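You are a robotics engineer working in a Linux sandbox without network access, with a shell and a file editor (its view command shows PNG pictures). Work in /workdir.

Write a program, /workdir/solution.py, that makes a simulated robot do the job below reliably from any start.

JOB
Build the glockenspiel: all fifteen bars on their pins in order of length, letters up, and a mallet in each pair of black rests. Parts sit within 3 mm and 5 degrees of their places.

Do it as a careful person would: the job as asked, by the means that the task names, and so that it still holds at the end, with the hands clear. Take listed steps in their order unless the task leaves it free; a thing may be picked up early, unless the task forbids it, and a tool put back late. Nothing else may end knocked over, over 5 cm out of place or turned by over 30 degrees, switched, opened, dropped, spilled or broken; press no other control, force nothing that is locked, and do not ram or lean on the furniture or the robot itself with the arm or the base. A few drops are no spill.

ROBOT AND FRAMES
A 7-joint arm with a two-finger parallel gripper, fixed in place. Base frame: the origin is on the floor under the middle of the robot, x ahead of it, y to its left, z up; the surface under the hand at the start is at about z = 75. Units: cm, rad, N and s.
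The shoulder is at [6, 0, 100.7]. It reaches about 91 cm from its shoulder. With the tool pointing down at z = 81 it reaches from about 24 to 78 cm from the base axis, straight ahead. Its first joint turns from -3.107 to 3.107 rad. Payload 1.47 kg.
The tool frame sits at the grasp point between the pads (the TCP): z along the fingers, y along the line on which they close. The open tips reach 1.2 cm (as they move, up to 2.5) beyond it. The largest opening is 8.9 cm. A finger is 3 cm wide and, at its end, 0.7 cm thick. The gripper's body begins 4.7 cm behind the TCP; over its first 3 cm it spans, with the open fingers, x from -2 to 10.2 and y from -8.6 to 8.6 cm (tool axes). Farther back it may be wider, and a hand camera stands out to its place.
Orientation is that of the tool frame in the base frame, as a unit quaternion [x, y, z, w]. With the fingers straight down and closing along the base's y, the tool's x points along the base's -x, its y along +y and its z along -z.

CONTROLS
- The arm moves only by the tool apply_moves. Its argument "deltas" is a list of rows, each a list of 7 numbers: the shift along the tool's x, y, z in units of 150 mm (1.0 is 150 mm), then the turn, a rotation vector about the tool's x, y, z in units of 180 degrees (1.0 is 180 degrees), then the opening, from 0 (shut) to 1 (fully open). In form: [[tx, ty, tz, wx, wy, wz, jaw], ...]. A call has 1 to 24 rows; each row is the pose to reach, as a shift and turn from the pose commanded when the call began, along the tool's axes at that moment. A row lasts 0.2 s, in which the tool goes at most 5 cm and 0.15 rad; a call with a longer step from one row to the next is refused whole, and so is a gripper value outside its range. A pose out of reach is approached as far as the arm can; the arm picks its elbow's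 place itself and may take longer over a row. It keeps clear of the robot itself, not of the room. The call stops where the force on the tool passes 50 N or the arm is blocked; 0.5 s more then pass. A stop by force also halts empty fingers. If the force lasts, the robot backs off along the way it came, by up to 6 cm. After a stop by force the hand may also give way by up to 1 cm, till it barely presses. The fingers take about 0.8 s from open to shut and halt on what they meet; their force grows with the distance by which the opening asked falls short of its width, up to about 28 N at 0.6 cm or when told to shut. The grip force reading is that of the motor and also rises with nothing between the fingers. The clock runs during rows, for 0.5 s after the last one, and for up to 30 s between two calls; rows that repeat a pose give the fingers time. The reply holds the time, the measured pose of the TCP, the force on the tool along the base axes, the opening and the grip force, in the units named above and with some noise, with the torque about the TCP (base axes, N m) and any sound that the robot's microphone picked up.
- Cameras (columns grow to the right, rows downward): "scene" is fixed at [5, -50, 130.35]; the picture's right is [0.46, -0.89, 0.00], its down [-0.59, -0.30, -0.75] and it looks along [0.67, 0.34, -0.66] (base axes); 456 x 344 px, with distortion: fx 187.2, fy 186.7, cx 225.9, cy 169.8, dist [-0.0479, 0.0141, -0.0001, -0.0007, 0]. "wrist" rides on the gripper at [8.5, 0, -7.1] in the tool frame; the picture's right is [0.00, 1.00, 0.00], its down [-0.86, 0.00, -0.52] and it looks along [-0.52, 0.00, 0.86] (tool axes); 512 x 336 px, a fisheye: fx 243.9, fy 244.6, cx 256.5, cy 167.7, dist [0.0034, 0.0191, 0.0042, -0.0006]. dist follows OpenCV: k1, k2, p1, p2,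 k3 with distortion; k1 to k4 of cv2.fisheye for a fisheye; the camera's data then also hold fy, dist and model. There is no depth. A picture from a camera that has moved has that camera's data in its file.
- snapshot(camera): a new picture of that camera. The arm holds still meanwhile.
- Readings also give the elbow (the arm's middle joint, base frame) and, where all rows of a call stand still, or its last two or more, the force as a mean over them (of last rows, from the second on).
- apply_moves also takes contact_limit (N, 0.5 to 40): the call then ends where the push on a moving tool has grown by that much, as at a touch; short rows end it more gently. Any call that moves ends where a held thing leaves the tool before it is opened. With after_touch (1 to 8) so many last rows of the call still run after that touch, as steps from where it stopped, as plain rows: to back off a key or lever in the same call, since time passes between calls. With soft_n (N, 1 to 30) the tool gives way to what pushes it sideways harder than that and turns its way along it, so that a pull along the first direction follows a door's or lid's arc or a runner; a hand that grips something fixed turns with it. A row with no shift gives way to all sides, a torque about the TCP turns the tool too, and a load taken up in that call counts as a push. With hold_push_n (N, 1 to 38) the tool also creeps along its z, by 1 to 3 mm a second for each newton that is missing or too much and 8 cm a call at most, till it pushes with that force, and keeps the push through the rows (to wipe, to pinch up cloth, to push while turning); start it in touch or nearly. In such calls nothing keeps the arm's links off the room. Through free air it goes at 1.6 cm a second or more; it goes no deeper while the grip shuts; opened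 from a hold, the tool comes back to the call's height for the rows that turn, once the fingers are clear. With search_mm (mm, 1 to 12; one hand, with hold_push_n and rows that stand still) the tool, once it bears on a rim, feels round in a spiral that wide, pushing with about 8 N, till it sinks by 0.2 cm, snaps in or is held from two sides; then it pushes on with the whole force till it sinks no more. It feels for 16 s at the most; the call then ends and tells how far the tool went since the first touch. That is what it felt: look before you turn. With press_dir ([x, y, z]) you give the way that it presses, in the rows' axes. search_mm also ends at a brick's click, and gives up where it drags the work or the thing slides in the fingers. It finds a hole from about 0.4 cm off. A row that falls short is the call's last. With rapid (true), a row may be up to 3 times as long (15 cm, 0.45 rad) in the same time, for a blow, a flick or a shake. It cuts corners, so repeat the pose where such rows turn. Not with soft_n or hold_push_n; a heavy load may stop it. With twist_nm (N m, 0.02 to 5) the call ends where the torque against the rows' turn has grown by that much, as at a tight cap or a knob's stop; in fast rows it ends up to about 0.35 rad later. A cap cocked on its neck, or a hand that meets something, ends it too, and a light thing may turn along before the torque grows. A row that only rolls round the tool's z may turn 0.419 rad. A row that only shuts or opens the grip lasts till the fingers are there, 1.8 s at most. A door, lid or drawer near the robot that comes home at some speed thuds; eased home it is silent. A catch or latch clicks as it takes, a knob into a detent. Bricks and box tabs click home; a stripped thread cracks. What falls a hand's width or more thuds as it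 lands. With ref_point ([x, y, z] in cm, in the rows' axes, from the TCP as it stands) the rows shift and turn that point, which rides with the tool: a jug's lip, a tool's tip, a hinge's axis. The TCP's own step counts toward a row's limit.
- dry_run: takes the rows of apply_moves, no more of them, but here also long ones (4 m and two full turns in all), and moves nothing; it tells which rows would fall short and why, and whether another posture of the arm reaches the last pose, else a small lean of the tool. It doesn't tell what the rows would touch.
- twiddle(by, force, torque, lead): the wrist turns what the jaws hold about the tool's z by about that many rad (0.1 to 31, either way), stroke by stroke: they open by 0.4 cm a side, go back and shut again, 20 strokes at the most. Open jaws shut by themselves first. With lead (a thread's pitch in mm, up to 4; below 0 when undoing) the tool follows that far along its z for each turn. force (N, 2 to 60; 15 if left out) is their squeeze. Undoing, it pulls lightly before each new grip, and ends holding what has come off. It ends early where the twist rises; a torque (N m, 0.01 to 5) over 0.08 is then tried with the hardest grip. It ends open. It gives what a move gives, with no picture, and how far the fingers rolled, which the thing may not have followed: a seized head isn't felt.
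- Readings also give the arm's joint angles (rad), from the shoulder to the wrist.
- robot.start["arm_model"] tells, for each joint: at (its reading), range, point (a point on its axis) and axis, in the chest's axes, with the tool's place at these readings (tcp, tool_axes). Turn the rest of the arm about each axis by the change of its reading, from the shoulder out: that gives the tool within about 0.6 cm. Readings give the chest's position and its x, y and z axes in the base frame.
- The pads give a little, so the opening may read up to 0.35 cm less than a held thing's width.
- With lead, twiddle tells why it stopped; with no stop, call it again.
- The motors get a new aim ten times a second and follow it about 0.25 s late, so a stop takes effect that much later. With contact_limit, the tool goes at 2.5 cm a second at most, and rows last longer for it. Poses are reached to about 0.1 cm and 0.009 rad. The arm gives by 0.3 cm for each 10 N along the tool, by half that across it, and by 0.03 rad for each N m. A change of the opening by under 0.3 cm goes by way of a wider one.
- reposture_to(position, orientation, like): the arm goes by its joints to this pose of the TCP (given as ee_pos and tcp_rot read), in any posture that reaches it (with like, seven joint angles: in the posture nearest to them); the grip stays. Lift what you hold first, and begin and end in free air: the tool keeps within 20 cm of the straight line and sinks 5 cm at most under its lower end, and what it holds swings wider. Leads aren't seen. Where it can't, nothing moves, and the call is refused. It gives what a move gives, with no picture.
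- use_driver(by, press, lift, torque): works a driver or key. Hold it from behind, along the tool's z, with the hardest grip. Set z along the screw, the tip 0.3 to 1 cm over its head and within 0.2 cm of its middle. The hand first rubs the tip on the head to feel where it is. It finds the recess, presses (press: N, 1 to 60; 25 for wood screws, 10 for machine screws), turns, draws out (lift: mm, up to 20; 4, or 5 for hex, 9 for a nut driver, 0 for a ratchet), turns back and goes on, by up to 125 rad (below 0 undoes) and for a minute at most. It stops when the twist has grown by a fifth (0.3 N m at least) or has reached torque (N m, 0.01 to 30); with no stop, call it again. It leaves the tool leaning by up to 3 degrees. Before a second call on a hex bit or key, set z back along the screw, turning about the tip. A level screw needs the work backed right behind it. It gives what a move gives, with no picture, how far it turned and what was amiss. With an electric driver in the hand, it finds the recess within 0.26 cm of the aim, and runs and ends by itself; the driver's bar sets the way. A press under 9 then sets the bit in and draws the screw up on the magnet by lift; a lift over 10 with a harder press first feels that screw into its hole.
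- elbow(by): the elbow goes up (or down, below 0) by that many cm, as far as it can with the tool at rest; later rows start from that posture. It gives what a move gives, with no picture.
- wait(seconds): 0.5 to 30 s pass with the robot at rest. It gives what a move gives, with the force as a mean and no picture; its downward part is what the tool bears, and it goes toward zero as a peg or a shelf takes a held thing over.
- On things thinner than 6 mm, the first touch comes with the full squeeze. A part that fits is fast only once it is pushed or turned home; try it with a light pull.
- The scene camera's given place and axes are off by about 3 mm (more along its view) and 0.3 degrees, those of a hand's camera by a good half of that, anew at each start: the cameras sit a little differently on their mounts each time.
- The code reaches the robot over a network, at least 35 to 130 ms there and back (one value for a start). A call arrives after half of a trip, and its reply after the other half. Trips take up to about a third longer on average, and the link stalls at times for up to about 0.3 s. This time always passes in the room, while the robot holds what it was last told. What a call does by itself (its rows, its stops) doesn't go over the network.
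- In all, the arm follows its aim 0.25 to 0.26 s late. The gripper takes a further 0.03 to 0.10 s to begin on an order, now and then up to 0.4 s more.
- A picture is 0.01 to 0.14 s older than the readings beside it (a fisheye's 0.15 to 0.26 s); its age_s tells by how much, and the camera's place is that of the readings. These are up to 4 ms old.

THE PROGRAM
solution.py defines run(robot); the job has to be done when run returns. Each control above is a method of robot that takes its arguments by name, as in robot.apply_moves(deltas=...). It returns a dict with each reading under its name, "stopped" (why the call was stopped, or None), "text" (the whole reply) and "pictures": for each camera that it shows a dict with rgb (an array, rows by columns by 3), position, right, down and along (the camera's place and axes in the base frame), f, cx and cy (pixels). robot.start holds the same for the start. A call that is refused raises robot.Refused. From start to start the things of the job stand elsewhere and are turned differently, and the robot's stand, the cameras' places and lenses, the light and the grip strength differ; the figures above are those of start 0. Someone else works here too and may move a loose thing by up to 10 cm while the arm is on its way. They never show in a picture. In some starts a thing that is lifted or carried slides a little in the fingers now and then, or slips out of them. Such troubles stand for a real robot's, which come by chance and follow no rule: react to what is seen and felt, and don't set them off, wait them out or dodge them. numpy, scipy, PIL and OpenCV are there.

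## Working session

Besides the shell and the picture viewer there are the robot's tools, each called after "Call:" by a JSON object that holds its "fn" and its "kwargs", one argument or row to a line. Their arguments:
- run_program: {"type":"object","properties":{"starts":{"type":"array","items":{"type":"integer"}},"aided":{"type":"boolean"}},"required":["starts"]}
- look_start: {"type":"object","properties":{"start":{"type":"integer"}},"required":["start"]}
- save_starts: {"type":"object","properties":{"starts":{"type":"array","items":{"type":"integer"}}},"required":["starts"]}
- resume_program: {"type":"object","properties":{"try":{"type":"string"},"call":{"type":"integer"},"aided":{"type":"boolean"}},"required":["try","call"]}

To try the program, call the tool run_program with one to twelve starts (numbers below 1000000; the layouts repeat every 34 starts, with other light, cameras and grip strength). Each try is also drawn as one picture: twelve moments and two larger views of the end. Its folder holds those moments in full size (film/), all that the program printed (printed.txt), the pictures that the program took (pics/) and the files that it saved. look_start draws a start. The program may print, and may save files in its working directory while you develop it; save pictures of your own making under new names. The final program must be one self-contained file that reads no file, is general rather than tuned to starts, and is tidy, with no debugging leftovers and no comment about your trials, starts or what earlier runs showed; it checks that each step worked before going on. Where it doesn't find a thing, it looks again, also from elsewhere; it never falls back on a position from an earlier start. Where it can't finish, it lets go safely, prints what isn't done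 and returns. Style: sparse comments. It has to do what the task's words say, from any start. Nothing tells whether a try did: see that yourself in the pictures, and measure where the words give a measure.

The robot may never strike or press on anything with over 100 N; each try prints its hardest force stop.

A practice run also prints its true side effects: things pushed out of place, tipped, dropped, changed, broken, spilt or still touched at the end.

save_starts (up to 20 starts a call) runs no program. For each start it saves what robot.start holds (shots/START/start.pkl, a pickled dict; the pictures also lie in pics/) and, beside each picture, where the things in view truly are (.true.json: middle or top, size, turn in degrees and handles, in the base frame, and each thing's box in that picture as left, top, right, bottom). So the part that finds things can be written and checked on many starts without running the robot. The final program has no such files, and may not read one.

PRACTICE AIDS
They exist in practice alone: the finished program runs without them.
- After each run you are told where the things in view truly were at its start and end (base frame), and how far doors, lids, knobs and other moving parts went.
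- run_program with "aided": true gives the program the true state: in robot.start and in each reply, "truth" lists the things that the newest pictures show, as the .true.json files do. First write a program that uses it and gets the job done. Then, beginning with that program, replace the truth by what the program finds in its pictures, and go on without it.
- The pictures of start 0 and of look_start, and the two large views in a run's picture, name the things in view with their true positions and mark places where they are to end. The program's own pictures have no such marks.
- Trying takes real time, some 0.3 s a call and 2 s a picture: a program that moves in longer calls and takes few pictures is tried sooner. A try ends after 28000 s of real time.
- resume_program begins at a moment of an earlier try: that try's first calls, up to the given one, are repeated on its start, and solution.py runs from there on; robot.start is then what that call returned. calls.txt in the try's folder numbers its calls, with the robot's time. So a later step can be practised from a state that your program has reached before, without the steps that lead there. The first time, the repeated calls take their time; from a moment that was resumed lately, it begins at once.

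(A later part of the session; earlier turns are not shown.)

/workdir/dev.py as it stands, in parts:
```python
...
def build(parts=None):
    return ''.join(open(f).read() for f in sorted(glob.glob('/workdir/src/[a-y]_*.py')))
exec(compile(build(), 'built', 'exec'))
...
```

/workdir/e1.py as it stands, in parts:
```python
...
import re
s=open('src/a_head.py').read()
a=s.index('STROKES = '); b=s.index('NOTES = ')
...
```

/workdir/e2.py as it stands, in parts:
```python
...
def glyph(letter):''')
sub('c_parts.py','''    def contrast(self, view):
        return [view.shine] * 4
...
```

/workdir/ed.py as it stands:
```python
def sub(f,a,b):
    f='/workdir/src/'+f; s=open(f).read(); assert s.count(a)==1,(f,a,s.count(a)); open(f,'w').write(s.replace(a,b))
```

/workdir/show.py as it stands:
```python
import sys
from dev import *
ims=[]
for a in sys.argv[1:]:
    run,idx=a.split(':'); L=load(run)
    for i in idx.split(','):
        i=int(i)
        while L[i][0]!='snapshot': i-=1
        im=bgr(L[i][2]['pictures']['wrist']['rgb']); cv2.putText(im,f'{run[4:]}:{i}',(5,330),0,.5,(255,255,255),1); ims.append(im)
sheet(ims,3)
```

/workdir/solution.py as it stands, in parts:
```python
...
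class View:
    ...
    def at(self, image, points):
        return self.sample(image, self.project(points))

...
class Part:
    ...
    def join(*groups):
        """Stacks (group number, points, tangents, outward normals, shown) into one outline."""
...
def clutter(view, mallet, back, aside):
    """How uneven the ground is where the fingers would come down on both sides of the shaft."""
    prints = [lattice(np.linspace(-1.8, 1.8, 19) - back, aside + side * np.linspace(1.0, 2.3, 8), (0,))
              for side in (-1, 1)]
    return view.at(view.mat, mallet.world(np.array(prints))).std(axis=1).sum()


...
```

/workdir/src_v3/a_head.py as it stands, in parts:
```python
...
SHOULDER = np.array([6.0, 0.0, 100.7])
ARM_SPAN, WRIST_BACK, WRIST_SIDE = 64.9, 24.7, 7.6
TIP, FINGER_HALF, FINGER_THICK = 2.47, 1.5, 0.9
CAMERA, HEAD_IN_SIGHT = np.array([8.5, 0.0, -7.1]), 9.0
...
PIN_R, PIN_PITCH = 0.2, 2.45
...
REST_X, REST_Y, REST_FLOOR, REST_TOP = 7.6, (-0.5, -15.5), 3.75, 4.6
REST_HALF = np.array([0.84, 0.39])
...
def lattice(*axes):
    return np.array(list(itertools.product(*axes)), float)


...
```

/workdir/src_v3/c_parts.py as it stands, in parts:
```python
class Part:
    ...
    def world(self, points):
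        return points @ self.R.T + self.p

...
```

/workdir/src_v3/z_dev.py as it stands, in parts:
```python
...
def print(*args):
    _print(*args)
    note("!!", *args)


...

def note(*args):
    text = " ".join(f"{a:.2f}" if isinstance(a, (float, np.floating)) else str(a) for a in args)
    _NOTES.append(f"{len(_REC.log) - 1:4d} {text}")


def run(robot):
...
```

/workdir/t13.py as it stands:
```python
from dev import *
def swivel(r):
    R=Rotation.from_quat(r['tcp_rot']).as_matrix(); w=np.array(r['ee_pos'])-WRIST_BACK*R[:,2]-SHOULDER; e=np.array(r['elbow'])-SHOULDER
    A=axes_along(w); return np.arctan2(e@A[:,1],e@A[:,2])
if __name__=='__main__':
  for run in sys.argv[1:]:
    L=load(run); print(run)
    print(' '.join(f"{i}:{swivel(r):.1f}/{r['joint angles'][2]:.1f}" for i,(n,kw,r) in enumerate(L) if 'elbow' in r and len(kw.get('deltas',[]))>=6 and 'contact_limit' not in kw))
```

```bash
cd /workdir && sed -n 231,580p src/f_job.py
```

```text
            self.hand.travel(p + shift * aside + 8 * Z, R, height, opening=4.4)
            views.append(self.hand.look())
        for seen in find_mallets(views):
            note("mallet", seen.p, seen.R[:, 0], mallet.local(seen.p), support(seen, views), self.hand.reply["t"])
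            if np.linalg.norm(seen.p - mallet.p) < 3 and seen.R[:, 0] @ mallet.R[:, 0] > 0.95:
                for place in (self.frame.cradle(*cradle) for cradle in CRADLES):
                    if (np.abs(place.local(seen.p)) < (2.5, 0.25, 0.3)).all() and seen.R[:, 0] @ place.R[:, 0] > 0.99:
                        seen = Mallet(seen.p, place.R)
                return seen, views[1]
        raise Setback("a mallet is not where it was")

    def draw_in(self, part, grasp, middle, half):
        """Slides a part that is too far to grip crosswise toward the robot; middle is on its top."""
        away = level(heading(part.R[:, 1] * np.sign(part.R[:, 1] @ (part.p - SHOULDER))))
        for distance in np.arange(1, 20, 0.5):
            if spare_reach(*grasp(part.carried((1 - distance) * away))) > 1.0:
                break
        else:
            raise Setback("a part cannot be drawn into reach")
        edge = middle + half * away
        p, R = hook_pose(edge + 0.7 * away, away)
        self.hand.travel(p + 2 * Z, R, p[2] + 2, opening=1.6, settle=0)
        stroke = [hook_pose(edge - d * away, away) for d in np.linspace(0, distance, 6)]
        drawn = self.hand.lower(p, R, 5) and self.hand.follow(stroke, step=1, contact_limit=12)
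        note("  drawn", drawn, distance, self.hand.aim, self.hand.p, self.hand.reply["stopped"])
        p, R = self.hand.pose
        self.hand.follow([(p + 0.5 * away, R), (p + 0.5 * away + 4 * Z, R)])
        if not drawn:
            raise Setback("a part could not be drawn in")
        return part.carried(-distance * away)

    def nudge(self, mallet, view):
        """Rolls a mallet by its head away from what keeps the fingers off its shaft."""
        side = min((-1, 1), key=lambda s: sum(clutter(view, mallet, 4, s * step) for step in (1, 2, 3)))
        p, R = mallet.p + (TIP + 0.5) * Z, tool(heading(mallet.R[:, 0]))
        push = side * mallet.R[:, 1]
        if not self.descend(p, R, 4, opening=2.4):
            self.hand.rise_to(self.hand.p[2] + 0.08)
        self.hand.follow([(self.hand.aim[:3] + 2.5 * push, R)], step=0.5, contact_limit=6)
        note("  nudged", side, self.hand.p - p, self.hand.reply["stopped"])
        moved = mallet.carried((self.hand.p - p) * [1, 1, 0])
        self.hand.rise_to(self.cruise)
        return moved

    def feasible(self, grasps, opening):
        """The grasps within reach, leaving out or putting last those in which the fingers would meet the frame."""
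        points = np.vstack([self.frame.relief()] + [self.frame.seat(n).rim() for n in self.seated])

        def overlap(grasp):
            x, y, z = ((points - grasp[0]) @ grasp[1]).T
            under = (np.abs(x) < FINGER_HALF + 0.2) & (np.abs(np.abs(y) - opening / 2 - 0.5) < 0.7)
            return (TIP - z[under]).max(initial=0.2)

        return sorted((grasp for grasp in grasps if spare_reach(*grasp) > 0.3 and overlap(grasp) < 1), key=overlap)

    def pick(self, part, grasps, opening, widths, slack):
        """Grips the part at the first pose that the fingers get to, if any; gives the part in the tool's frame."""
        for p, R in self.feasible(grasps, opening)[:5]:
            if self.descend(p, R, 4, opening):
                break
            note("  touched", self.hand.p - p, self.hand.reply["force"])
            if self.hand.p[2] - p[2] < slack:
                self.hand.rise_to(self.hand.p[2] + 0.08)
                break
        else:
            return None
        self.hand.grip(0)
        note("  gripped", self.hand.opening, self.hand.p - p)
        if not min(widths) - 0.35 < self.hand.opening < max(widths) + 0.25:
            raise Setback("the grip missed")
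        self.picked_at = self.hand.pose
        held = self.hand.relative(part)
        forward = unit(held.R[:, 0] * [1, 0, 1])
        up = np.cross(forward, Y) * np.sign(np.cross(forward, Y) @ held.R[:, 2])
        return type(part)(held.p * [1, 0, 1], np.array([forward, np.cross(up, forward), up]).T, part.note)

    def in_hand(self, held, view, freedom):
        """Measures the held part, which may have slid or tilted between the fingers."""
        if held.p[0] > HEAD_IN_SIGHT:
            return held.carried(self.hand.p, self.hand.R)
        pinch, best = (TIP - 0.5) * Z, (0, None)
        for shift, pitch in lattice((0, -0.6, 0.6, -1.2, 1.2, -2, 2), (0, -0.12, 0.12, -0.25, 0.25)):
            guess = held.carried(-pinch).carried(pinch + shift * X, turn(pitch * Y))
            part = fit(guess.carried(self.hand.p, self.hand.R), [view], freedom, (10, 6, 4, 2.5, 2))
            best = max(best, (part.fitness(view), part), key=lambda entry: entry[0])
            if best[0] > 0.85:
                break
        note("  in hand", best[0], held.p, best[1] and self.hand.relative(best[1]).p, best[1] and support(best[1], [view]), shift, pitch)
        if best[0] < 0.6:
            raise Setback("the held part is not as expected")
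        return best[1]

    def align(self, held, target, freedom):
        """Hovers over target(), measures part and frame in one picture, and gives the pose to go down to."""
        for _ in range(3):
            p, R = tool_for(held, target())
            self.hand.travel(p + 3.3 * Z, R, self.height_for(self.hand.p))
            view = self.hand.look()
            part = self.in_hand(held, view, freedom)
            view.block(part.hull())
            frame = fit(self.frame, [view], [0.2, 0.2, 0, 0, 0, 0.005, 0], (8, 4, 2.5, 2))
            note("  frame", self.frame.local(frame.p), support(frame, [view]))
            if not support(frame, [view])[0] > 0.55:
                raise Setback("the frame is not where it was")
            self.frame, held = frame, self.hand.relative(part)
            goal, axes = tool_for(held, target())
            note("  correction", goal - p, Rotation.from_matrix(axes @ R.T).as_rotvec(), self.hand.p - self.hand.aim[:3])
            if np.linalg.norm(goal - p) < 0.8 and np.abs(axes - R).max() < 0.06:
                break
        return held, goal, axes

    def let_go(self, opening):
        self.hand.grip(opening)
        self.picked_at = None
        p, R = self.hand.pose
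        self.hand.travel(np.r_[p[:2], self.cruise], R, self.cruise)

    def home_for(self, bar):
        """A free place on the racks, best of all the one that this bar came from."""
        def is_free(home):
            return all((np.abs(home.local(other.hull())) > (home.half + 0.3, 2.4, 9)).any(axis=1).all()
                       for other in self.bars + self.strays if np.linalg.norm(other.p - bar.p) > 2)

        free = [home for home in self.homes.values() if is_free(home) and spare_reach(home.p + TIP * Z, tool(0)) > 0.5]
        if not free:
            raise Setback("there is no room on the racks")
        return min(free, key=lambda home: (home.note in self.seated, abs(home.note - bar.note)))

    def slide(self, start, end):
        """Slides the shut fingers over the mat, in the frame's x and y; False if they did not get down."""
        start, end = (self.frame.world(np.r_[place, TIP + 0.05]) for place in (start, end))
        R = tool(heading(outbound(self.frame)))
        self.descend(start, R, 4, opening=0.1)
        down = self.hand.p[2] - start[2] < 0.2
        note("  behind", self.frame.local(self.hand.p), self.hand.opening)
        if down:
            # Short rising strokes do not wedge a bar against the mat.
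            marks = self.hand.aim[:3] + np.linspace(0, end - start, int(np.linalg.norm(end - start) / 3) + 2)
            strokes = [(p, R) for mark in marks[1:] for p in (mark + 0.2 * Z, mark - 0.3 * unit(end - start))]
            self.hand.follow(strokes, step=0.4, contact_limit=10)
            note("  shoved", self.frame.local(self.hand.p), self.hand.reply["stopped"])
        self.hand.rise_to(self.cruise)
        return down

    def shove(self, bar):
        """Squares a bar that lies in the lane beside the board, and pushes it along till it clears the corner."""
        x, y, z = self.frame.local(bar.p)
        if abs(abs(y) - LANE) > 1.6 or z > BOARD:
            raise Setback("a bar cannot be gripped")
        lane, side, behind = np.copysign(LANE, y), np.sign(y), bar.half + FINGER_HALF
        beside = min((np.clip(x, *gap) for gap in RACK_GAPS), key=lambda place: abs(place - x))
        self.slide((beside, lane + 3 * side), (beside, lane + 1.3 * side))
        for room in (0.5, 1.5, 2.5):
            if self.slide((x - behind - room, lane), (min(12.4, 17 - bar.half) - behind, lane)):
                break

    def take_home(self, bar):
        """Grips a stray bar from above, clear of the pins, and lays it flat on the racks."""
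        home, R = self.home_for(bar), tool(heading(outbound(bar)))
        shares = sorted(np.linspace(-1, 1, 9), key=abs)
        grasps = [(bar.world(share * (bar.half - 0.5) * X) + (TIP - 0.75) * Z, R) for share in shares]
        self.hand.mind_elbow()
        self.hand.travel(bar.p + 9 * Z, R, HIGH, opening=3.2, settle=0)
        held = self.pick(bar, grasps, 3.2, [BAR_THICK + 0.1, 2 * BAR_HALF], 0.65)
        if not held:
            return self.shove(bar)
        lifted = self.hand.follow([(self.hand.aim[:3] + 2 * Z, R)], step=0.5, settle=3, contact_limit=8)
        note("  lifted", lifted, self.hand.reply["force"])
        if not lifted or self.hand.reply["force"][2] < -3:
            self.hand.lower(*self.picked_at, 8)
            self.picked_at = None
            raise Setback("a stray bar is stuck")
        along = outbound(home)
        R = tool(heading(along), np.clip(held.R[2, 0] * np.sign(held.R[0, 0]), -0.45, 0.45) * along[:2])
        p = home.p - R @ held.p
        self.hand.travel(p + 4.5 * Z, R, HIGH, settle=0)
        self.hand.lower(p, R, 3)
        note("  laid", self.hand.p - p, self.hand.opening)
        if self.hand.opening < 1.3:
            aside = home.R[:, 1] * np.sign(home.R[:, 1] @ (home.p - self.frame.p))
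            self.hand.follow([(self.hand.aim[:3] + 0.1 * Z, R)], 4.4, settle=2)
            self.hand.follow([(self.hand.aim[:3] + 3.5 * aside, R)], step=0.7, contact_limit=5)
        self.let_go(4.4)

    def turn_over(self, bar):
        """Hangs a bar from one end, stands it on the other, and lays it over as it pivots between the pads."""
        if abs(self.frame.local(bar.p)[2] - RACK - BAR_THICK) > 0.5:
            return self.take_home(bar)
        home = self.home_for(bar)
        ends = [(way, tool(heading(way), -0.4 * way[:2])) for way in (outbound(bar), -outbound(bar))]
        grasps = [roomiest([(bar.p + (bar.half - inset) * way - 0.9 * Z - TIP * R[:, 2], R) for way, R in ends])
                  for inset in (1.1, 2.2, 3.1)]
        held = self.pick(bar, grasps, 3.2, [2 * BAR_HALF], 0.6)
        if not held:
            raise Setback("a bar cannot be gripped")
        end = held.world(np.array([-np.sign(held.R[0, 0]) * held.half, 0, -BAR_THICK / 2]))
        hangs = [(home.p + held.half * way - (RACK + BAR_THICK) * Z, tool(heading(way), 1.35 * way[:2]))
                 for way in (outbound(home), -outbound(home))]
        p, R = roomiest([(foot - R @ end, R) for foot, R in hangs])
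        way, foot, arm = level(heading(R[:, 2])), p + R @ end, np.linalg.norm(end - TIP * Z)
        self.hand.travel(p + 3 * Z, R, p[2] + 7, settle=0)
        self.hand.lower(p - 0.7 * Z, R, 3)
        note("  stood", self.hand.p - p, self.hand.reply["stopped"], self.hand.reply["joint angles"])
        arc = []
        for share in np.linspace(0, 1, 21)[1:]:
            R, angle = tool(heading(way), (1.35 - 0.75 * share) * way[:2]), 0.18 + 1.39 * share
            pinch = foot + arm * (np.cos(angle) * Z - np.sin(angle) * way) + 1.6 * ramp(share, 0.5, 1) * Z
            arc.append((pinch - (TIP - 0.5) * R[:, 2], R))
        self.hand.follow(arc, hold_push_n=5, press_dir=(-Z @ self.hand.pose[1]).tolist())
        self.hand.aim, self.hand.astray = coordinates(self.hand.p, self.hand.R), True
        note("  laid over", self.hand.p - arc[-1][0], self.hand.opening)
        self.hand.follow(arc[-1:], step=0.5, contact_limit=5)
        self.let_go(4.4)

    def fetch_bar(self, bar):
        """Takes up a bar and gives it in the tool's frame; None if it had to be turned over or freed first."""
        bar = straightened(bar)
        if spare_reach(*bar_grasp(bar)) < 1.0:
            away = level(azimuth(bar.p))
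            bar, _ = self.inspect(bar, bar.p - 6 * away + 7 * Z, tool(heading(away), 0.6 * away[:2]))
            bar = self.draw_in(bar, bar_grasp, bar.p, BAR_HALF)
        p, R = bar_grasp(bar, np.sign(bar.R[:, 0] @ outbound(bar)))
        bar, face_up = self.inspect(bar, p + 5.5 * Z, R)
        if not face_up:
            return self.turn_over(bar)
        places = (bar, self.frame.seat(bar.note))
        way = min((1, -1), key=lambda w: max(abs(wrap(heading(w * b.R[:, 0]) - azimuth(b.p))) for b in places))
        grasps = [bar_grasp(bar, way, share * (bar.half - 1)) for share in (0, 0.4, -0.4, 0.8, -0.8)]
        opening = 3.2 if self.frame.local(bar.p)[2] > RACK and self.tries(bar) < 2 else 2.5
        held = self.pick(bar, grasps, opening, [2 * BAR_HALF], 0.5)
        if not held:
            return self.shove(bar)
        self.homes.setdefault(bar.note, bar)
        return held

    def seat_bar(self, held):
        number = held.note
        floor = self.frame.p[2] + FELT + 0.1 + BAR_THICK * bool(self.seated & {number - 1, number + 1})
        for shift in (0 * X, 0 * X, Y, -Y, X, -X):
            held, p, R = self.align(held, lambda: self.frame.seat(number), [0.5, 0.05, 0.15, 0.01, 0.05, 0.02, 0])
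            p = p + 0.15 * self.frame.R @ shift
            self.hand.lower(p + max(0.05, floor - lowest_tip(p, R)) * Z, R, 7)
            note("  lowered", self.hand.p - p, self.hand.reply["stopped"], self.hand.reply["force"])
            if self.hand.p[2] - p[2] < PIN_TOP - FELT - 0.3:
                break
        else:
            raise Setback("a bar does not go on its pins")
        self.let_go(2.6)
        if not self.is_seated(number, [self.hand.look()]):
            raise Setback("a bar is not down on its pins")
        self.seated.add(number)

    def fetch_mallet(self, mallet):
        for attempt in range(4):
            mallet, view = self.study(mallet)
            if spare_reach(*mallet_grasp(mallet)) < 1.0:
                mallet = self.draw_in(mallet, mallet_grasp, mallet.world(SHAFT_R * Z - 7 * X), SHAFT_R)
                continue
            costs = {(back, aside): clutter(view, mallet, back, aside) + 0.01 * abs(back - 7) + 0.1 * abs(aside)
                     + 0.15 * (back > HEAD_IN_SIGHT) for back, aside in lattice((5, 6, 7, 8.2, 10.5, 13), (0, -0.3, 0.3))}
            lying = mallet.p[2] < DESK_Z + TRAY + HEAD_R + 0.3
            choices = [c for c in sorted(costs, key=costs.get) if costs[c] < 0.3 or attempt or not lying]
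            note("  choices", [(c, round(costs[c], 2)) for c in sorted(costs, key=costs.get)[:3]])
            held = self.pick(mallet, [mallet_grasp(mallet, *choice) for choice in choices], 1.6, [2 * SHAFT_R], 0.3)
            if held:
                return held
            mallet = self.nudge(mallet, view)
        raise Setback("a mallet cannot be gripped")

    def rest_mallet(self, held):
        way = 1 if self.hand.R @ held.R[:, 0] @ self.frame.R[:, 1] > 0 else -1
        side = min({-1, 1} - set(self.rested), key=lambda s: radius(self.frame.cradle(s, way).p))
        for _ in range(3):
            held, p, R = self.align(held, lambda: self.frame.cradle(side, way), [0.7, 0.1, 0.15, 0, 0.02, 0, 0])
            self.hand.lower(p, R, 3)
            note("  lowered", self.hand.p - p, self.hand.reply["stopped"], self.hand.reply["force"])
            if self.hand.p[2] - p[2] < REST_TOP - REST_FLOOR - 0.15:
                break
        else:
            raise Setback("a mallet does not go into its rests")
        self.let_go(1.6)
        if not self.is_rested(side, way):
            raise Setback("a mallet does not lie right")
        self.rested[side] = way

    def empty_hand(self):
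        """Puts what is still held back where it came from, and takes the hand up."""
        with contextlib.suppress(Setback):
            if self.picked_at and self.hand.opening > 0.3:
                p, R = self.picked_at
                self.hand.rise_to(self.cruise)
                self.hand.mind_elbow()
                self.hand.travel(np.r_[p[:2], HIGH], R, HIGH, settle=0)
                self.hand.lower(p, R, 3)
        with contextlib.suppress(Setback):
            self.hand.grip(self.hand.opening + 0.9)
            self.picked_at = None
            self.hand.rise_to(HIGH)

    def missing(self):
        bars = [f"the {LENGTHS[n]:.1f} cm bar {LETTERS[n % 7]}" for n in NOTES if n not in self.seated]
        return bars + ["a mallet"] * (2 - len(self.rested))

    def place_loose_parts(self, desperate):
        if self.strays and (self.tries(self.strays[0]) < 3 or not (self.bars or desperate)):
            self.failures.append(self.strays[0].p)
            return self.take_home(self.strays[0])
        while self.bars and len(self.seated) < len(NOTES):
            self.failures.append(self.bars[0].p)
            held = self.fetch_bar(self.bars[0])
            if held:
                self.seat_bar(held)
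                self.failures.pop()
            self.bars.pop(0)
        for mallet in self.mallets:
            if len(self.rested) < 2 and (len(self.seated) == len(NOTES) or desperate):
                self.failures.append(mallet.p)
                self.rest_mallet(self.fetch_mallet(mallet))
                self.failures.pop()

    def build(self):
        idle, fewest = 0, len(self.missing())
        while idle < 10:
            try:
                if not self.located:
                    self.locate_frame()
                self.survey(idle)
                if not self.missing():
                    return
                self.place_loose_parts(idle > 6)
            except (Setback, ValueError) as setback:
                print("Setback:", setback)
                self.empty_hand()
            idle = 0 if len(self.missing()) < fewest else idle + 1
            fewest = min(fewest, len(self.missing()))


def run(robot):
    builder = Builder(robot)
    builder.build()
    missing = builder.missing()
    print("Not in place: " + ", ".join(missing) if missing else "The glockenspiel is built.")
```

```bash
cd /workdir && cat nt.sh rep.py; ls runs | tail -12; grep -n "!!" runs/032_start6[01]/notes.txt
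```

```text
# nt.sh RUN from to : the notable notes
awk -v a=$2 -v b=$3 '$1>=a && $1<=b' runs/$1/notes.txt | grep -v -E "  seat |rested|  frame|correction|in hand|lowered|unwound| bar [0-9]|  gap" | sed -E 's/survey.*\] (\[[0-9, ]*\]) \{[^}]*\} (\[[^]]*\]).*/survey \2/; s/array//g; s/ +/ /g' | cut -c1-${4:-170}
import sys,re,glob
from dev import *
from t13 import swivel
ims=[]
for d in sorted(glob.glob(f'/workdir/runs/{sys.argv[1]}_start*'),key=lambda d:int(d.split('start')[-1])):
    N=open(d+'/notes.txt').read().splitlines(); s=int(d.split('start')[-1])
    sv=[l for l in N if ' survey ' in l]
    L=pickle.load(open(d+'/log.pkl','rb')); M=[r for n,k,r in L[4:] if 'elbow' in r]
    rested=[re.search(r'\[(.*?)\]',l).group(1).split()[0] for l,m in zip(N,N[1:]) if '  rested' in l and 'prongs' in m]
    c=lambda w: sum(w in l for l in N)
    print(s,f'L{s%34} t={M[-1]["t"]:.0f} surv',len(sv),'drawn',c('drawn True'),'touch',c('touched'),'stops',sum('lowered' in l and 'None' not in l for l in N),'axial',*rested,'elb',c('  elbow'),'unw',c('unwound'),'gap',c('  gap'),f'swiv {max(abs(swivel(r)) for r in M):.1f}')
    for l in N:
        if '!!' in l and 'is built' not in l: print('    ',l[:150])
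    if len(sys.argv)>2 and sv:
        i=int(sv[-1].split()[0]); P=[r['pictures']['wrist']['rgb'] for n,k,r in L[:i+1] if n=='snapshot']
        im=bgr(cv2.imdecode(P[-4],1))[10:230,60:452].copy(); cv2.putText(im,str(s),(5,20),0,.7,(255,255,255),2); ims.append(im)
if ims: sheet(ims,4)
028_start0
029_start0
030_start4
031_start4
032_start54
032_start55
032_start56
032_start57
032_start58
032_start59
032_start60
032_start61
runs/032_start60/notes.txt:173: 231 !! Setback: a mallet does not go into its rests
runs/032_start60/notes.txt:236: 304 !! The glockenspiel is built.
runs/032_start61/notes.txt:150: 208 !! Setback: stopped in row 13: the held thing left the tool; the commanded pose is now the measured one
runs/032_start61/notes.txt:172: 228 !! Setback: a bar is not where it was
runs/032_start61/notes.txt:193: 246 !! Setback: a bar is not where it was
runs/032_start61/notes.txt:403: 479 !! The glockenspiel is built.
```

```bash
cd /workdir && awk '$1>=205 && $1<=304' runs/032_start60/notes.txt | grep -v "  seat " | cut -c1-220; python rep.py 032 x
```

```text
 207   gripped 2.02 [ 0.06 -0.01 -0.04]
 209   in hand 0.86 [-0.05 -0.    1.68] [-0.13 -0.04  1.76] [0.69 1.   1.   0.88] 0.00 0.00
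 209   frame [ 0.02 -0.02  0.  ] [0.95 0.93]
 209   correction [ 0.05 -0.05  0.09] [-0.   -0.01 -0.  ] [-0.03  0.03 -0.06]
 210   lowered [ 0.07 -0.    0.85] None [0.3, 0.4, -0.3]
 217 mallet [49.36 38.11 77.6 ] [0.   1.   0.03] [0.   0.01 0.19] [1.  0.9] 357.80
 217   choices [((7.0, 0.0), 0.0), ((6.0, 0.0), 0.01), ((8.2, 0.0), 0.01)]
 220   gripped 0.77 [-0.01  0.08  0.07]
 222   in hand 1.00 [6.91 0.   1.85] [6.9  0.05 2.58] [1.   0.71] 0.00 -0.12
 222   frame [ 0.02 -0.01  0.  ] [0.94 0.9 ]
 222   correction [-0.04 -0.26 -0.12] [ 0.12 -0.   -0.  ] [ 0.    0.05 -0.08]
 224   in hand 1.00 [6.9  0.05 2.58] [6.92 0.06 2.48] [1.   0.75] 0.00 0.00
 224   frame [-0.01 -0.01  0.  ] [0.95 0.88]
 224   correction [-0.02 -0.02 -0.11] [ 0. -0.  0.] [ 0.02  0.02 -0.04]
 225   lowered [ 0.06 -0.04  1.01] stopped in row 6: the force on the tool changed by as much as was asked; the commanded pose now lies on the row's line, as far along as the tool got [0.5, 0.5, -0.4]
 227   in hand 1.00 [6.92 0.06 2.48] [6.91 0.04 2.48] [1.   0.76] 0.00 0.00
 227   frame [-0.01  0.01  0.  ] [0.91 0.81]
 227   correction [ 0.01  0.01 -0.02] [ 0. -0. -0.] [-0.04 -0.    0.02]
 228   lowered [-0.04 -0.    0.88] stopped in row 7: the force on the tool changed by as much as was asked; the commanded pose now lies on the row's line, as far along as the tool got [-0.2, 0.4, 0.3]
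 230   in hand 1.00 [6.91 0.04 2.48] [6.93 0.04 2.49] [1.   0.75] 0.00 0.00
 230   frame [-0. -0.  0.] [0.9  0.88]
 230   correction [-0.   -0.02  0.01] [ 0. -0. -0.] [0.   0.05 0.05]
 231   lowered [0.   0.01 0.84] stopped in row 8: the force on the tool changed by as much as was asked; the commanded pose now lies on the row's line, as far along as the tool got [0.2, -0.1, 1.0]
 231 !! Setback: a mallet does not go into its rests
 235   unwound [-0.   -0.   -0.03] [0.752, -0.195, 0.033, 2.077, 0.005, 1.262, -0.003]
 241   unwound [ 0.02  0.01 -0.02] [0.559, -0.197, 0.059, 2.079, 0.012, 1.258, -0.01]
 255   rested [ 0.44 -0.41  0.19] [0.1  0.35]
 255   rested [0.28 0.48 0.23] [0.14 0.35]
 255   rested [0.15 0.56 0.04] [0.23 0.34]
 255   rested [-0.01 -0.52  0.06] [0.16 0.22]
 255 survey [36.36 28.08 75.72] [0.92 0.97] [0, 1, 2, 3, 4, 5, 6, 7, 8, 9, 10, 11, 12, 13, 14] {} [] [(array([53.04, 17.98, 77.41]), array([ 16.68, -10.09,   1.69])), (array([49.29, 38.06, 77.43]), array([12.93,  9.98,  
 257   unwound [ 0.01 -0.02  0.03] [-0.312, -0.197, -0.01, 2.077, -0.003, 1.26, 0.003]
 261 mallet [53.07 17.95 77.35] [-0.   -1.   -0.01] [ 0.03  0.02 -0.06] [1.   0.89] 423.60
 261   choices [((7.0, 0.3), 0.03), ((6.0, 0.3), 0.04), ((8.2, 0.3), 0.04)]
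 264   gripped 0.80 [-0.31 -0.04 -0.15]
 266   in hand 1.00 [ 6.95 -0.    1.93] [ 6.93 -0.04  2.05] [1.   0.18] 0.00 0.00
 266   frame [ 0.01 -0.03  0.  ] [0.93 0.89]
 266   correction [-0.02 -0.06  0.12] [-0.  0.  0.] [0.09 0.   0.01]
 267   lowered [-0.01 -0.01  0.1 ] None [1.0, -0.1, 0.5]
 272   rested [ 0.   -0.04 -0.02] [0.9  0.53]
 272   prongs [46.97  9.03] [115.59 120.87] [43.85 16.96]
 277 mallet [49.36 38.02 77.3 ] [-0.    1.    0.01] [-0.04 -0.06 -0.13] [1.   0.93] 449.00
 277   choices [((7.0, 0.0), 0.0), ((6.0, 0.0), 0.01), ((8.2, 0.0), 0.01)]
 280   gripped 0.73 [-0.01 -0.01 -0.06]
 282   in hand 1.00 [7.   0.   1.83] [7.06 0.07 1.83] [1.   0.58] 0.00 0.00
 282   frame [-0.02 -0.01  0.  ] [0.96 0.7 ]
 282   correction [-0.09 -0.08 -0.01] [ 0. -0. -0.] [-0.01  0.06  0.2 ]
 283   lowered [-0.   -0.02 -0.01] None [1.3, 0.1, -0.5]
 288   rested [-0.06  0.03 -0.03] [1.  0.8]
 288   prongs [ 7.96 19.21] [122.8  108.41] [16.26 22.39]
 300   unwound [ 0.04 -0.02 -0.03] [0.757, -0.195, 0.01, 2.077, 0.0, 1.262, -0.003]
 304   rested [-0.11 -0.26  0.25] [0.41 0.73]
 304   rested [0.11 0.28 0.25] [0.21 0.58]
 304   rested [ 0.25 -0.09  0.01] [0.15 0.8 ]
 304   rested [-0.11  0.09  0.06] [0.98 0.83]
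 304 survey [36.39 28.04 75.72] [0.92 0.76] [0, 1, 2, 3, 4, 5, 6, 7, 8, 9, 10, 11, 12, 13, 14] {-1: -1, 1: 1} [] []
 304 !! The glockenspiel is built.
54 L20 t=424 surv 2 drawn 1 touch 0 stops 1 axial -0.04 -0.04 elb 0 unw 4 gap 0 swiv 0.9
55 L21 t=432 surv 2 drawn 3 touch 0 stops 0 axial -0.01 -0.01 elb 0 unw 3 gap 0 swiv 0.8
56 L22 t=445 surv 2 drawn 3 touch 0 stops 0 axial 0.1 0.01 elb 0 unw 1 gap 0 swiv 1.6
57 L23 t=417 surv 2 drawn 1 touch 0 stops 1 axial -0.01 0.06 elb 0 unw 3 gap 0 swiv 0.8
58 L24 t=427 surv 2 drawn 3 touch 0 stops 0 axial 0.03 -0. elb 0 unw 3 gap 0 swiv 0.8
59 L25 t=477 surv 3 drawn 3 touch 0 stops 1 axial 0.14 -0.08 elb 0 unw 5 gap 1 swiv 1.2
      178 !! Setback: stopped in row 7: the held thing left the tool; the commanded pose is now the measured one
60 L26 t=485 surv 3 drawn 3 touch 0 stops 3 axial 0. -0.06 elb 0 unw 5 gap 0 swiv 0.8
      231 !! Setback: a mallet does not go into its rests
61 L27 t=764 surv 10 drawn 3 touch 3 stops 0 axial -0. 0.01 elb 0 unw 10 gap 1 swiv 1.1
      208 !! Setback: stopped in row 13: the held thing left the tool; the commanded pose is now the measured one
      228 !! Setback: a bar is not where it was
      246 !! Setback: a bar is not where it was
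```

```bash
cd /workdir && cp v/o.png v/end032.png && python show.py 032_start60:217,222,224,230
```

```text
(no output)
```

View /workdir/v/end032.png

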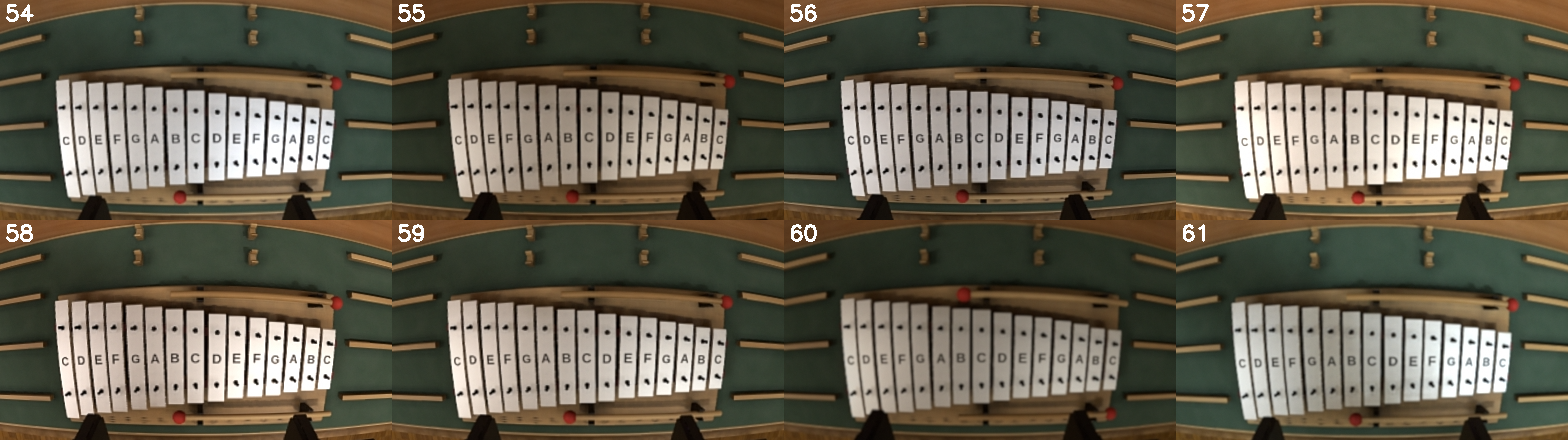

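View /workdir/v/o.png

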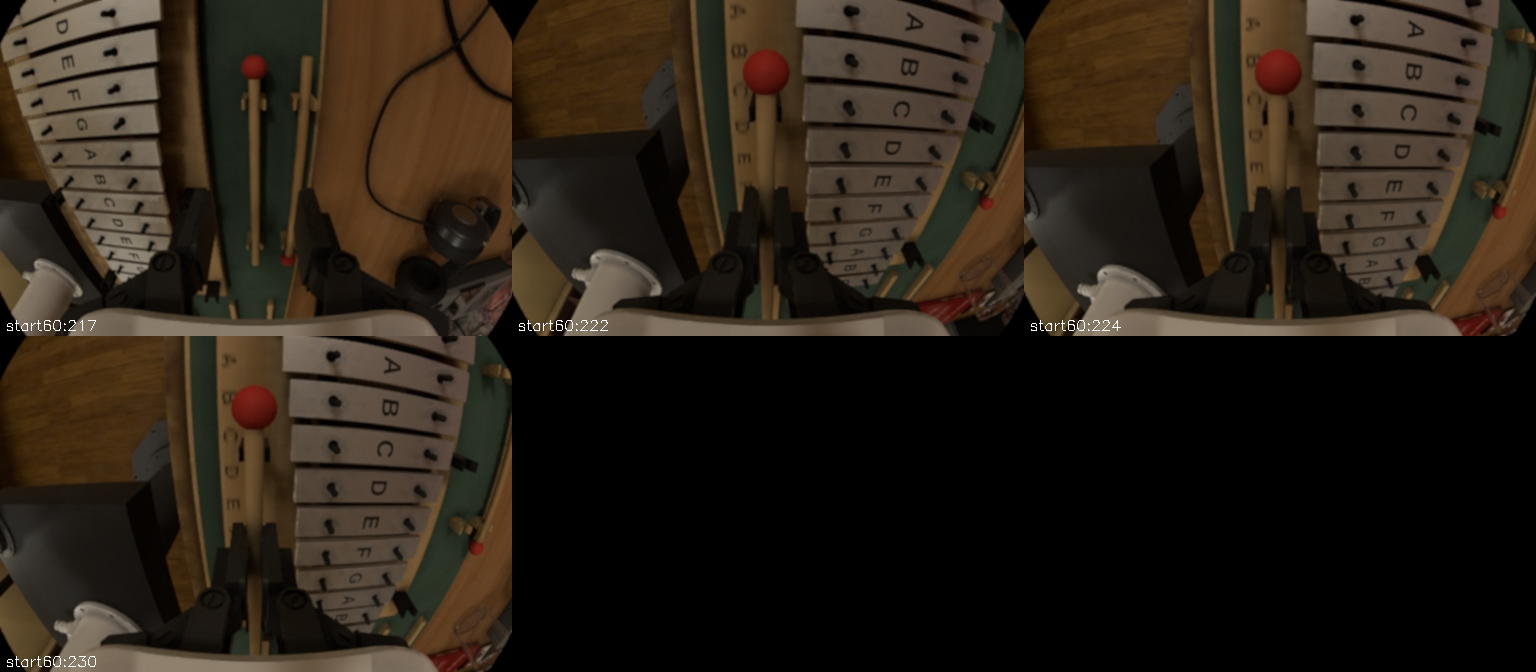

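```bash
cd /workdir && ./nt.sh 032_start61 200 480 200 | head -120
```

```text
 204 inspect [ 48.62 -12.33 77.68] [ 0.01 -0.05 0.07] 12.05 [1. 1. 1. 1.]
 204 read 12 [0.97 0.45] 0.41
 207 gripped 2.03 [-0.01 -0.02 0.06]
 208 !! Setback: stopped in row 13: the held thing left the tool; the commanded pose is now the measured one
 226 survey [12.09]
 228 inspect [39.61 5.92 77.05] [-0.09 0.03 -0.06] 12.13 [0.25 0.43 0. 0.38]
 228 !! Setback: a bar is not where it was
 244 survey [12.08]
 246 inspect [39.57 5.93 77.15] [-0.05 0.02 0.02] 11.67 [0.47 0.43 0.14 0.38]
 246 !! Setback: a bar is not where it was
 264 strays [(([ 3.07, -22.19, 1.03]), 8.8, ([0., 0., 1.])), (([ 3.15, -22.01, 1.43]), 8.8436251939045, ([0.01, 0.03, 1. ]))]
 264 survey []
 267 behind [ 4.43 -24.14 2.73] 0.32
 270 behind [ -3.33 -21.08 2.56] 0.32
 271 shoved [ -1.47 -21.12 2.7 ] stopped in row 7: the force on the tool changed by as much as was asked; the commanded pose now lies on the row's line, as far along as the tool got
 289 survey [12.02]
 291 inspect [40.95 6.09 76.41] [ 0. 0. -0.02] 12.06 [1. 0.86 1. 1. ]
 291 read 12 [-0.14 -0.07] 0.02
 293 inspect [40.98 6.09 76.44] [-0.03 0. 0.01] 12.08 [1. 0.93 1. 1. ]
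 293 read 12 [0.05 0.21] 0.04
 295 inspect [40.98 6.1 76.45] [-0.03 -0.01 0.02] 12.13 [1. 0.95 1. 1. ]
 295 read 12 [0.1 0.13] 0.04
 298 behind [ 4.62 -24.06 2.47] 0.31
 299 shoved [ 4.67 -22.62 2.57] None
 302 behind [ -1.76 -21.06 2.53] 0.31
 304 shoved [ 6.25 -21.08 2.47] None
 319 survey [11.99]
 321 inspect [48.79 7.38 76.45] [0.1 0.01 0.1 ] 12.03 [1. 1. 1. 1.]
 321 read 12 [0.16 0.21] 0.07
 323 inspect [48.74 7.38 76.38] [0.06 0.01 0.03] 11.98 [1. 1. 1. 1.]
 323 read 12 [0.26 0.14] 0.07
 325 inspect [48.78 7.39 76.42] [0.09 0.02 0.07] 12.06 [1. 1. 1. 1.]
 325 read 12 [0.26 0.38] 0.11
 331 touched [0.04 0.01 0.15] [0.9, 0.4, 0.0]
 333 gripped 1.99 [0.03 0.01 0.25]
 334 lifted True [0.4, -0.2, -0.5]
 336 laid [ 0.01 -0.04 -0.05] 1.99
 357 survey [11.92]
 360 inspect [ 48.65 -12.4 77.71] [ 0.1 -0.03 0.15] 12.09 [1. 1. 1. 1.]
 360 read 12 [-0.04 0.01] 0.05
 362 inspect [ 48.64 -12.4 77.67] [ 0.09 -0.02 0.12] 12.07 [1. 1. 1. 1.]
 362 read 12 [ 0.06 -0.09] 0.10
 364 inspect [ 48.63 -12.38 77.66] [ 0.08 -0.01 0.11] 12.11 [1. 1. 1. 1.]
 364 read 12 [-0.04 0.03] 0.04
 366 touched [ 0.04 -0.01 0.32] [0.1, 0.0, 0.7]
 368 gripped 2.01 [ 0.02 -0.02 0.41]
 371 stood [-0.37 0.1 -0.04] stopped in row 8: the force on the tool changed by as much as was asked; the commanded pose now lies on the row's line, as far along as the tool got [0.089, 1.548, -1.054,
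 372 laid over [-0.58 0.02 1.33] 2.01
 392 strays [(([ 11.11, -40.28, 1.69]), 9.0, ([0., 0., 1.])), (([ 11.19, -40.24, 1.81]), 8.761149078035944, ([-0.01, -0.06, 1. ]))]
 392 survey []
 395 touched [0.04 0.03 0.26] [-0.8, 0.3, 0.6]
 397 gripped 2.01 [0.07 0.01 0.37]
 398 lifted True [-0.3, -0.5, -0.5]
 400 laid [ 0. 0.04 -0.04] 2.01
 419 survey [11.86]
 422 inspect [ 48.72 -12.29 77.69] [ 0.08 -0. 0.13] 12.19 [1. 1. 1. 0.96]
 422 read 12 [0.97 0.44] 0.38
 425 gripped 1.99 [0.03 0.01 0. ]
 438 mallet [49.4 38.07 77.46] [0. 1. 0.02] [ 0.02 -0.03 -0.03] [1. 0.9] 705.90
 438 choices [((7.0, 0.0), 0.0), ((6.0, 0.0), 0.01), ((8.2, 0.0), 0.01)]
 441 gripped 0.80 [-0.03 0.09 0. ]
 449 prongs [ 6.51 17.72] [83.88 93.89] [12.42 19.27]
 454 mallet [53.1 17.92 77.35] [ 0. -1. -0.01] [ 0.01 0.06 -0.17] [1. 0.91] 730.80
 454 choices [((7.0, 0.3), 0.03), ((6.0, 0.3), 0.04), ((8.2, 0.3), 0.04)]
 457 gripped 0.79 [-0.31 0.05 -0.07]
 465 prongs [18.36 5.33] [ 81.25 102.22] [24. 10.85]
 479 survey []
 479 !! The glockenspiel is built.
```

```bash
cd /workdir && cat > mk.py <<'EOF'
import glob,sys,re
args=sys.argv[1:]
parts=[open(f).read().strip('\n') for f in sorted(glob.glob('/workdir/src/[a-y]_*.py'))]
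s='\n\n\n'.join(parts)+'\n'
if 'final' in args:
    s=s.replace('def note(*args):\n    pass\n\n\n','')
    out,depth=[],0
    for line in s.splitlines():
        if depth or re.match(r'\s*(if .*: )?note\(',line):
            depth+=line.count('(')-line.count(')')
            continue
        out.append(line)
    s='\n'.join(out)+'\n'
    assert 'note(' not in s
for a in args:
    if a.endswith('.py'): s+='\n\n'+open(a).read()
if 'final' not in args: s+=open('/workdir/src/z_dev.py').read()
compile(s,'solution','exec')
open('/workdir/solution.py','w').write(s); print(len(s.splitlines()),'lines')
EOF
python mk.py final && awk 'length>120{print FILENAME": "FNR": "length": "$0}' solution.py; python -m pyflakes solution.py 2>&1 | head; python -m pycodestyle --max-line-length=120 solution.py 2>&1 | head -20
python - <<'EOF'
import ast,re,collections
s=open('/workdir/solution.py').read()
t=ast.parse(s)
names=collections.Counter(re.findall(r'[A-Za-z_]\w*',s))
defs=[n.name for n in ast.walk(t) if isinstance(n,(ast.FunctionDef,ast.ClassDef))]
for n in t.body:
    if isinstance(n,ast.Assign):
        defs+=[x.id for x in ast.walk(n.targets[0]) if isinstance(x,ast.Name)]
print('once',[d for d in defs if names[d]<2])
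for f in ast.walk(t):
    if isinstance(f,ast.FunctionDef):
        st={x.id for x in ast.walk(f) if isinstance(x,ast.Name) and isinstance(x.ctx,ast.Store)}|{a.arg for a in f.args.args}
        ld={x.id for x in ast.walk(f) if isinstance(x,ast.Name) and isinstance(x.ctx,ast.Load)}
        u=st-ld-{'_','self'}
        if u: print(f.name,u)
attrs=collections.Counter(x.attr for x in ast.walk(t) if isinstance(x,ast.Attribute) and isinstance(x.ctx,ast.Load))
print([x.attr for x in ast.walk(t) if isinstance(x,ast.Attribute) and isinstance(x.ctx,ast.Store) and not attrs[x.attr]])
EOF
```

```text
1298 lines
solution.py: 266: 129:         rests = [rest + corner * np.r_[REST_HALF, REST_TOP] for rest in self.RESTS for corner in lattice((-1, 1), (-1, 1), (1,))]
solution.py: 727: 121:         if self.astray or abs((self.reply["elbow"] - SHOULDER) @ aside) > 17 or abs(self.reply["joint angles"][2]) > 1.4:
solution.py: 943: 124:         left, middle, right = (view.at(view.light, self.frame.world(rests + np.outer(np.linspace(*span, 7), X))).min(axis=1)
solution.py: 1218: 122:                      + 0.15 * (back > HEAD_IN_SIGHT) for back, aside in lattice((5, 6, 7, 8.2, 10.5, 13), (0, -0.3, 0.3))}
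python3.13: No module named pyflakes
python3.13: No module named pycodestyle
once ['FINGER_THICK']
outline {'eye'}
[]
```

```bash
cd /workdir && cat ed.py && python - <<'EOF'
from ed import sub
sub('a_head.py','TIP, FINGER_HALF, FINGER_THICK = 2.47, 1.5, 0.9','TIP, FINGER_HALF = 2.47, 1.5')
sub('c_parts.py','''        rests = [rest + corner * np.r_[REST_HALF, REST_TOP] for rest in self.RESTS for corner in lattice((-1, 1), (-1, 1), (1,))]
        return self.world(np.vstack([board, rails, self.PINS + PIN_R * Z, rests]))''','''        corners = lattice((-1, 1), (-1, 1), (1,)) * np.r_[REST_HALF, REST_TOP]
        rests = [rest + corner for rest in self.RESTS for corner in corners]
        return self.world(np.vstack([board, rails, self.PINS + PIN_R * Z, rests]))''')
sub('e_hand.py','''        if self.astray or abs((self.reply["elbow"] - SHOULDER) @ aside) > 17 or abs(self.reply["joint angles"][2]) > 1.4:
''','''        wandered = abs((self.reply["elbow"] - SHOULDER) @ aside) > 17 or abs(self.reply["joint angles"][2]) > 1.4
        if wandered or self.astray:
''')
sub('f_job.py','''        left, middle, right = (view.at(view.light, self.frame.world(rests + np.outer(np.linspace(*span, 7), X))).min(axis=1)
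                               for span in ((-0.9, -0.4), (-0.15, 0.15), (0.4, 0.9)))
''','''        strips = [rests + np.outer(np.linspace(*span, 7), X) for span in ((-0.9, -0.4), (-0.15, 0.15), (0.4, 0.9))]
        left, middle, right = (view.at(view.light, self.frame.world(strip)).min(axis=1) for strip in strips)
''')
sub('f_job.py','''            costs = {(back, aside): clutter(view, mallet, back, aside) + 0.01 * abs(back - 7) + 0.1 * abs(aside)
                     + 0.15 * (back > HEAD_IN_SIGHT) for back, aside in lattice((5, 6, 7, 8.2, 10.5, 13), (0, -0.3, 0.3))}
''','''            costs = {(back, aside): clutter(view, mallet, back, aside)
                     + 0.01 * abs(back - 7) + 0.1 * abs(aside) + 0.15 * (back > HEAD_IN_SIGHT)
                     for back, aside in lattice((5, 6, 7, 8.2, 10.5, 13), (0, -0.3, 0.3))}
''')
sub('f_job.py','except (Setback, ValueError) as setback:','except (Setback, ValueError, cv2.error) as setback:')
EOF
python mk.py final && awk 'length>120{print FILENAME": "FNR": "length": "$0}' solution.py; grep -n -B3 -A1 -E "^(def|class) " solution.py | grep -v -E "^[0-9]+-$|^--|:(def|class) " | head -0
python - <<'EOF'
import re
L=open('/workdir/solution.py').read().split('\n')
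for i,l in enumerate(L):
    if re.match(r'(def|class) ',l) and not (L[i-1]=='' and L[i-2]=='' and L[i-3]!=''): print('blank',i+1,l)
    if l!=l.rstrip(): print('trail',i+1)
print(sum('"""' in l for l in L),'docstrings',sum('#' in l for l in L),'comments', sum(l.strip().startswith('def ') for l in L),'defs')
import cv2,numpy as np
a=np.ones((9,9),np.float32); cv2.polylines(a,[],True,0,3,shift=4); print('ok')
EOF
```

```text
def sub(f,a,b):
    f='/workdir/src/'+f; s=open(f).read(); assert s.count(a)==1,(f,a,s.count(a)); open(f,'w').write(s.replace(a,b))
1301 lines
66 docstrings 3 comments 137 defs
ok
```

```bash
cd /workdir && python - <<'EOF'
import re,glob
drop={'ground','find_frame_x','near','outbound','bar_grasp_x','travel','look_from','survey_x','follow_frame','home_for_x','study','nudge_x','join','relief','blend_x','straight_edges','rise_to','unwind_x','tool_x','mallet_grasp','in_turn_x','empty_hand_x','calibrate_x','clutter_x','metal_strips','raise_mallet_x','roomiest_x','at_height_x','lower_x','height_for_x','slide_x','take_home_x','sort_bars_x'}
for f in sorted(glob.glob('src/[a-y]_*.py')):
    L=open(f).read().split('\n')
    for i,l in enumerate(L):
        if l.strip().startswith('"""') and i: print(f[4],L[i-1].strip().split('(')[0][4:],'|',l.strip()[3:110])
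EOF
```

```text
b s View: | A wrist picture, with the camera's pose corrected by its mounting error."""
b classify | Scores each pixel for each material, with the green mat as the colour reference."""
b edges | Seeks each point of the part's outline across its edge, up to span pixels off."""
c s Part: | A rigid part. Subclasses give its outline in groups, each brighter inside in one image."""
c join | Stacks (group number, points, tangents, outward normals, shown) into one outline."""
c s Bar | Origin in the middle of the top face, x along the bar."""
c s Frame | Origin under the middle of the pins, y toward the long bars, x away from the letters."""
c relief | Points on top of the board, the rails, the pins and the rests."""
c s Mallet | Origin in the middle of the head, x from the handle toward the head."""
c fit | Lays the part's outline on the pictures' edges.
c  mount given, the camera's mounting error is fitted too, in place. | 
c support | For each group of the outline, the share that lies on edges; nan where too little is in sight."""
d ground | A square grid of points on a level plane; rows run along y, columns along x."""
d blend | The mean of image(view) at the points, with the nearer views counting for more."""
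d at_height | Where the line of sight to the point passes through the heights z."""
d find_frame | Matches the board, its rails and the mat around it; gives the score and the rough pose."""
d metal_strips | The two ends of each strip of metal in the picture that is about as long as a bar."""
d raise_bar | Of the bars that look like this strip from eye, the one that suits all the views best."""
d near | The views that have the part well in sight."""
d edge_strength | How much the points look like an edge of metal that no known bar accounts for."""
d straight_edges | The ends of such edges in one picture, with the metal on their left."""
d raise_stray | Finds the heights of an edge's ends, then the face's other edge and its length; gives a score and the bar."
d find_strays | Bars that lie on edge, aslant or across others. Each is given by the face that is uppermost."""
d read_bar | Names the bar by size and letter, with its x toward the letter's top (None if in doubt); and the likeness."
d raise_mallet | Finds the head's height, and from there the direction of a pale ridge as long as a shaft."""
d clutter | How uneven the ground is where the fingers would come down on both sides of the shaft."""
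e tool | Tool axes with the camera's side toward yaw and the fingers leaning from straight down by lean."""
e s Setback | A step has failed, and the scene must be looked at afresh."""
e s Hand: | Moves the tool in the base frame and keeps track of the commanded pose."""
e follow | Passes through the poses (position, axes), as far as they are in reach; False if it was stopped."""
e unwind | Sets all joints afresh, high over the desk, with the elbow on top."""
e mind_elbow | Unwinds the arm if the elbow has wandered sideways, or a stop has left the commanded pose in doubt."""
e travel | Goes up to at least that height, across, and down to the pose."""
e lower | Goes down to the pose, the last bit slowly; False if it touched something first."""
f tool_for | The tool's pose that brings the held part (in the tool's frame) to the target's pose."""
f straightened | Takes a part that is level to within the error of measurement as exactly level."""
f outbound | The level direction along the part that leads away from the robot."""
f roomiest | The first of the poses that is neither too far nor too near for the arm."""
f bar_grasp | The pose for gripping a bar, pitched as little as the reach allows."""
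f mallet_grasp | The pose for gripping the shaft that far behind the head."""
f hook_pose | The pose in which the fingers, leaning outward, reach just over and behind an edge."""
f height_for | The travel height: low over the tray, high where other things may stand."""
f descend | Comes over the pose, clear of the pins, and goes down to it; False if it touched something first."""
f calibrate | Fits the frame and the camera's mounting error to close views from all sides."""
f survey | Looks over the whole tray and sorts the parts into placed and loose ones."""
f sort_bars | Tells the bars that lie flat beside the frame from the strays, which lie on it or askew."""
f in_turn | The parts around the tray: those that gave trouble last, else the top and nearest ones first."""
f follow_frame | Keeps up with the frame in case it has been moved."""
f head_offset | How far a mallet's head is from this place, along and across the shaft and in height."""
f is_rested | Looks from above for the head in its place and the pale shaft between the prongs of both rests."""
f inspect | Measures and reads a bar from close by, from several places if need be; tells if it is face up."""
f study | Measures a loose mallet from two places, which gives its height and slope too."""
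f draw_in | Slides a part that is too far to grip crosswise toward the robot; middle is on its top."""
f nudge | Rolls a mallet by its head away from what keeps the fingers off its shaft."""
f feasible | The grasps within reach, leaving out or putting last those in which the fingers would meet the frame."""
f pick | Grips the part at the first pose that the fingers get to, if any; gives the part in the tool's frame."""
f in_hand | Measures the held part, which may have slid or tilted between the fingers."""
f align | Hovers over target(), measures part and frame in one picture, and gives the pose to go down to."""
f home_for | A free place on the racks, best of all the one that this bar came from."""
f slide | Slides the shut fingers over the mat, in the frame's x and y; False if they did not get down."""
f shove | Squares a bar that lies in the lane beside the board, and pushes it along till it clears the corner."""
f take_home | Grips a stray bar from above, clear of the pins, and lays it flat on the racks."""
f turn_over | Hangs a bar from one end, stands it on the other, and lays it over as it pivots between the pads."""
f fetch_bar | Takes up a bar and gives it in the tool's frame; None if it had to be turned over or freed first."""
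f empty_hand | Puts what is still held back where it came from, and takes the hand up."""
```

```bash
cd /workdir && python - <<'EOF'
import glob
drop={'join','relief','ground','blend','near','metal_strips','travel','outbound','mallet_grasp','follow_frame','survey','study','home_for','height_for','bar_grasp','empty_hand','take_home','find_frame','edges','roomiest','nudge','in_hand'}
for f in sorted(glob.glob('src/[a-y]_*.py')):
    L=open(f).read().split('\n')
    out=[l for i,l in enumerate(L) if not (i and l.strip().startswith('"""') and l.strip().endswith('"""') and len(l.strip())>6 and L[i-1].strip().startswith('def ') and L[i-1].strip().split('(')[0][4:] in drop)]
    open(f,'w').write('\n'.join(out))
EOF
python mk.py final && grep -c '"""' solution.py && grep -n -i -E "note\(|trial|debug|open\(|pickle|truth|start[^)\],]" solution.py; cp -r src src_v4; cp solution.py final_v4.py.txt
```

```text
1279 lines
44
326:        trial, errors = part.moved(step), []
330:            points = trial.world(trial.outline(trial.local(view.eye))[0])
```

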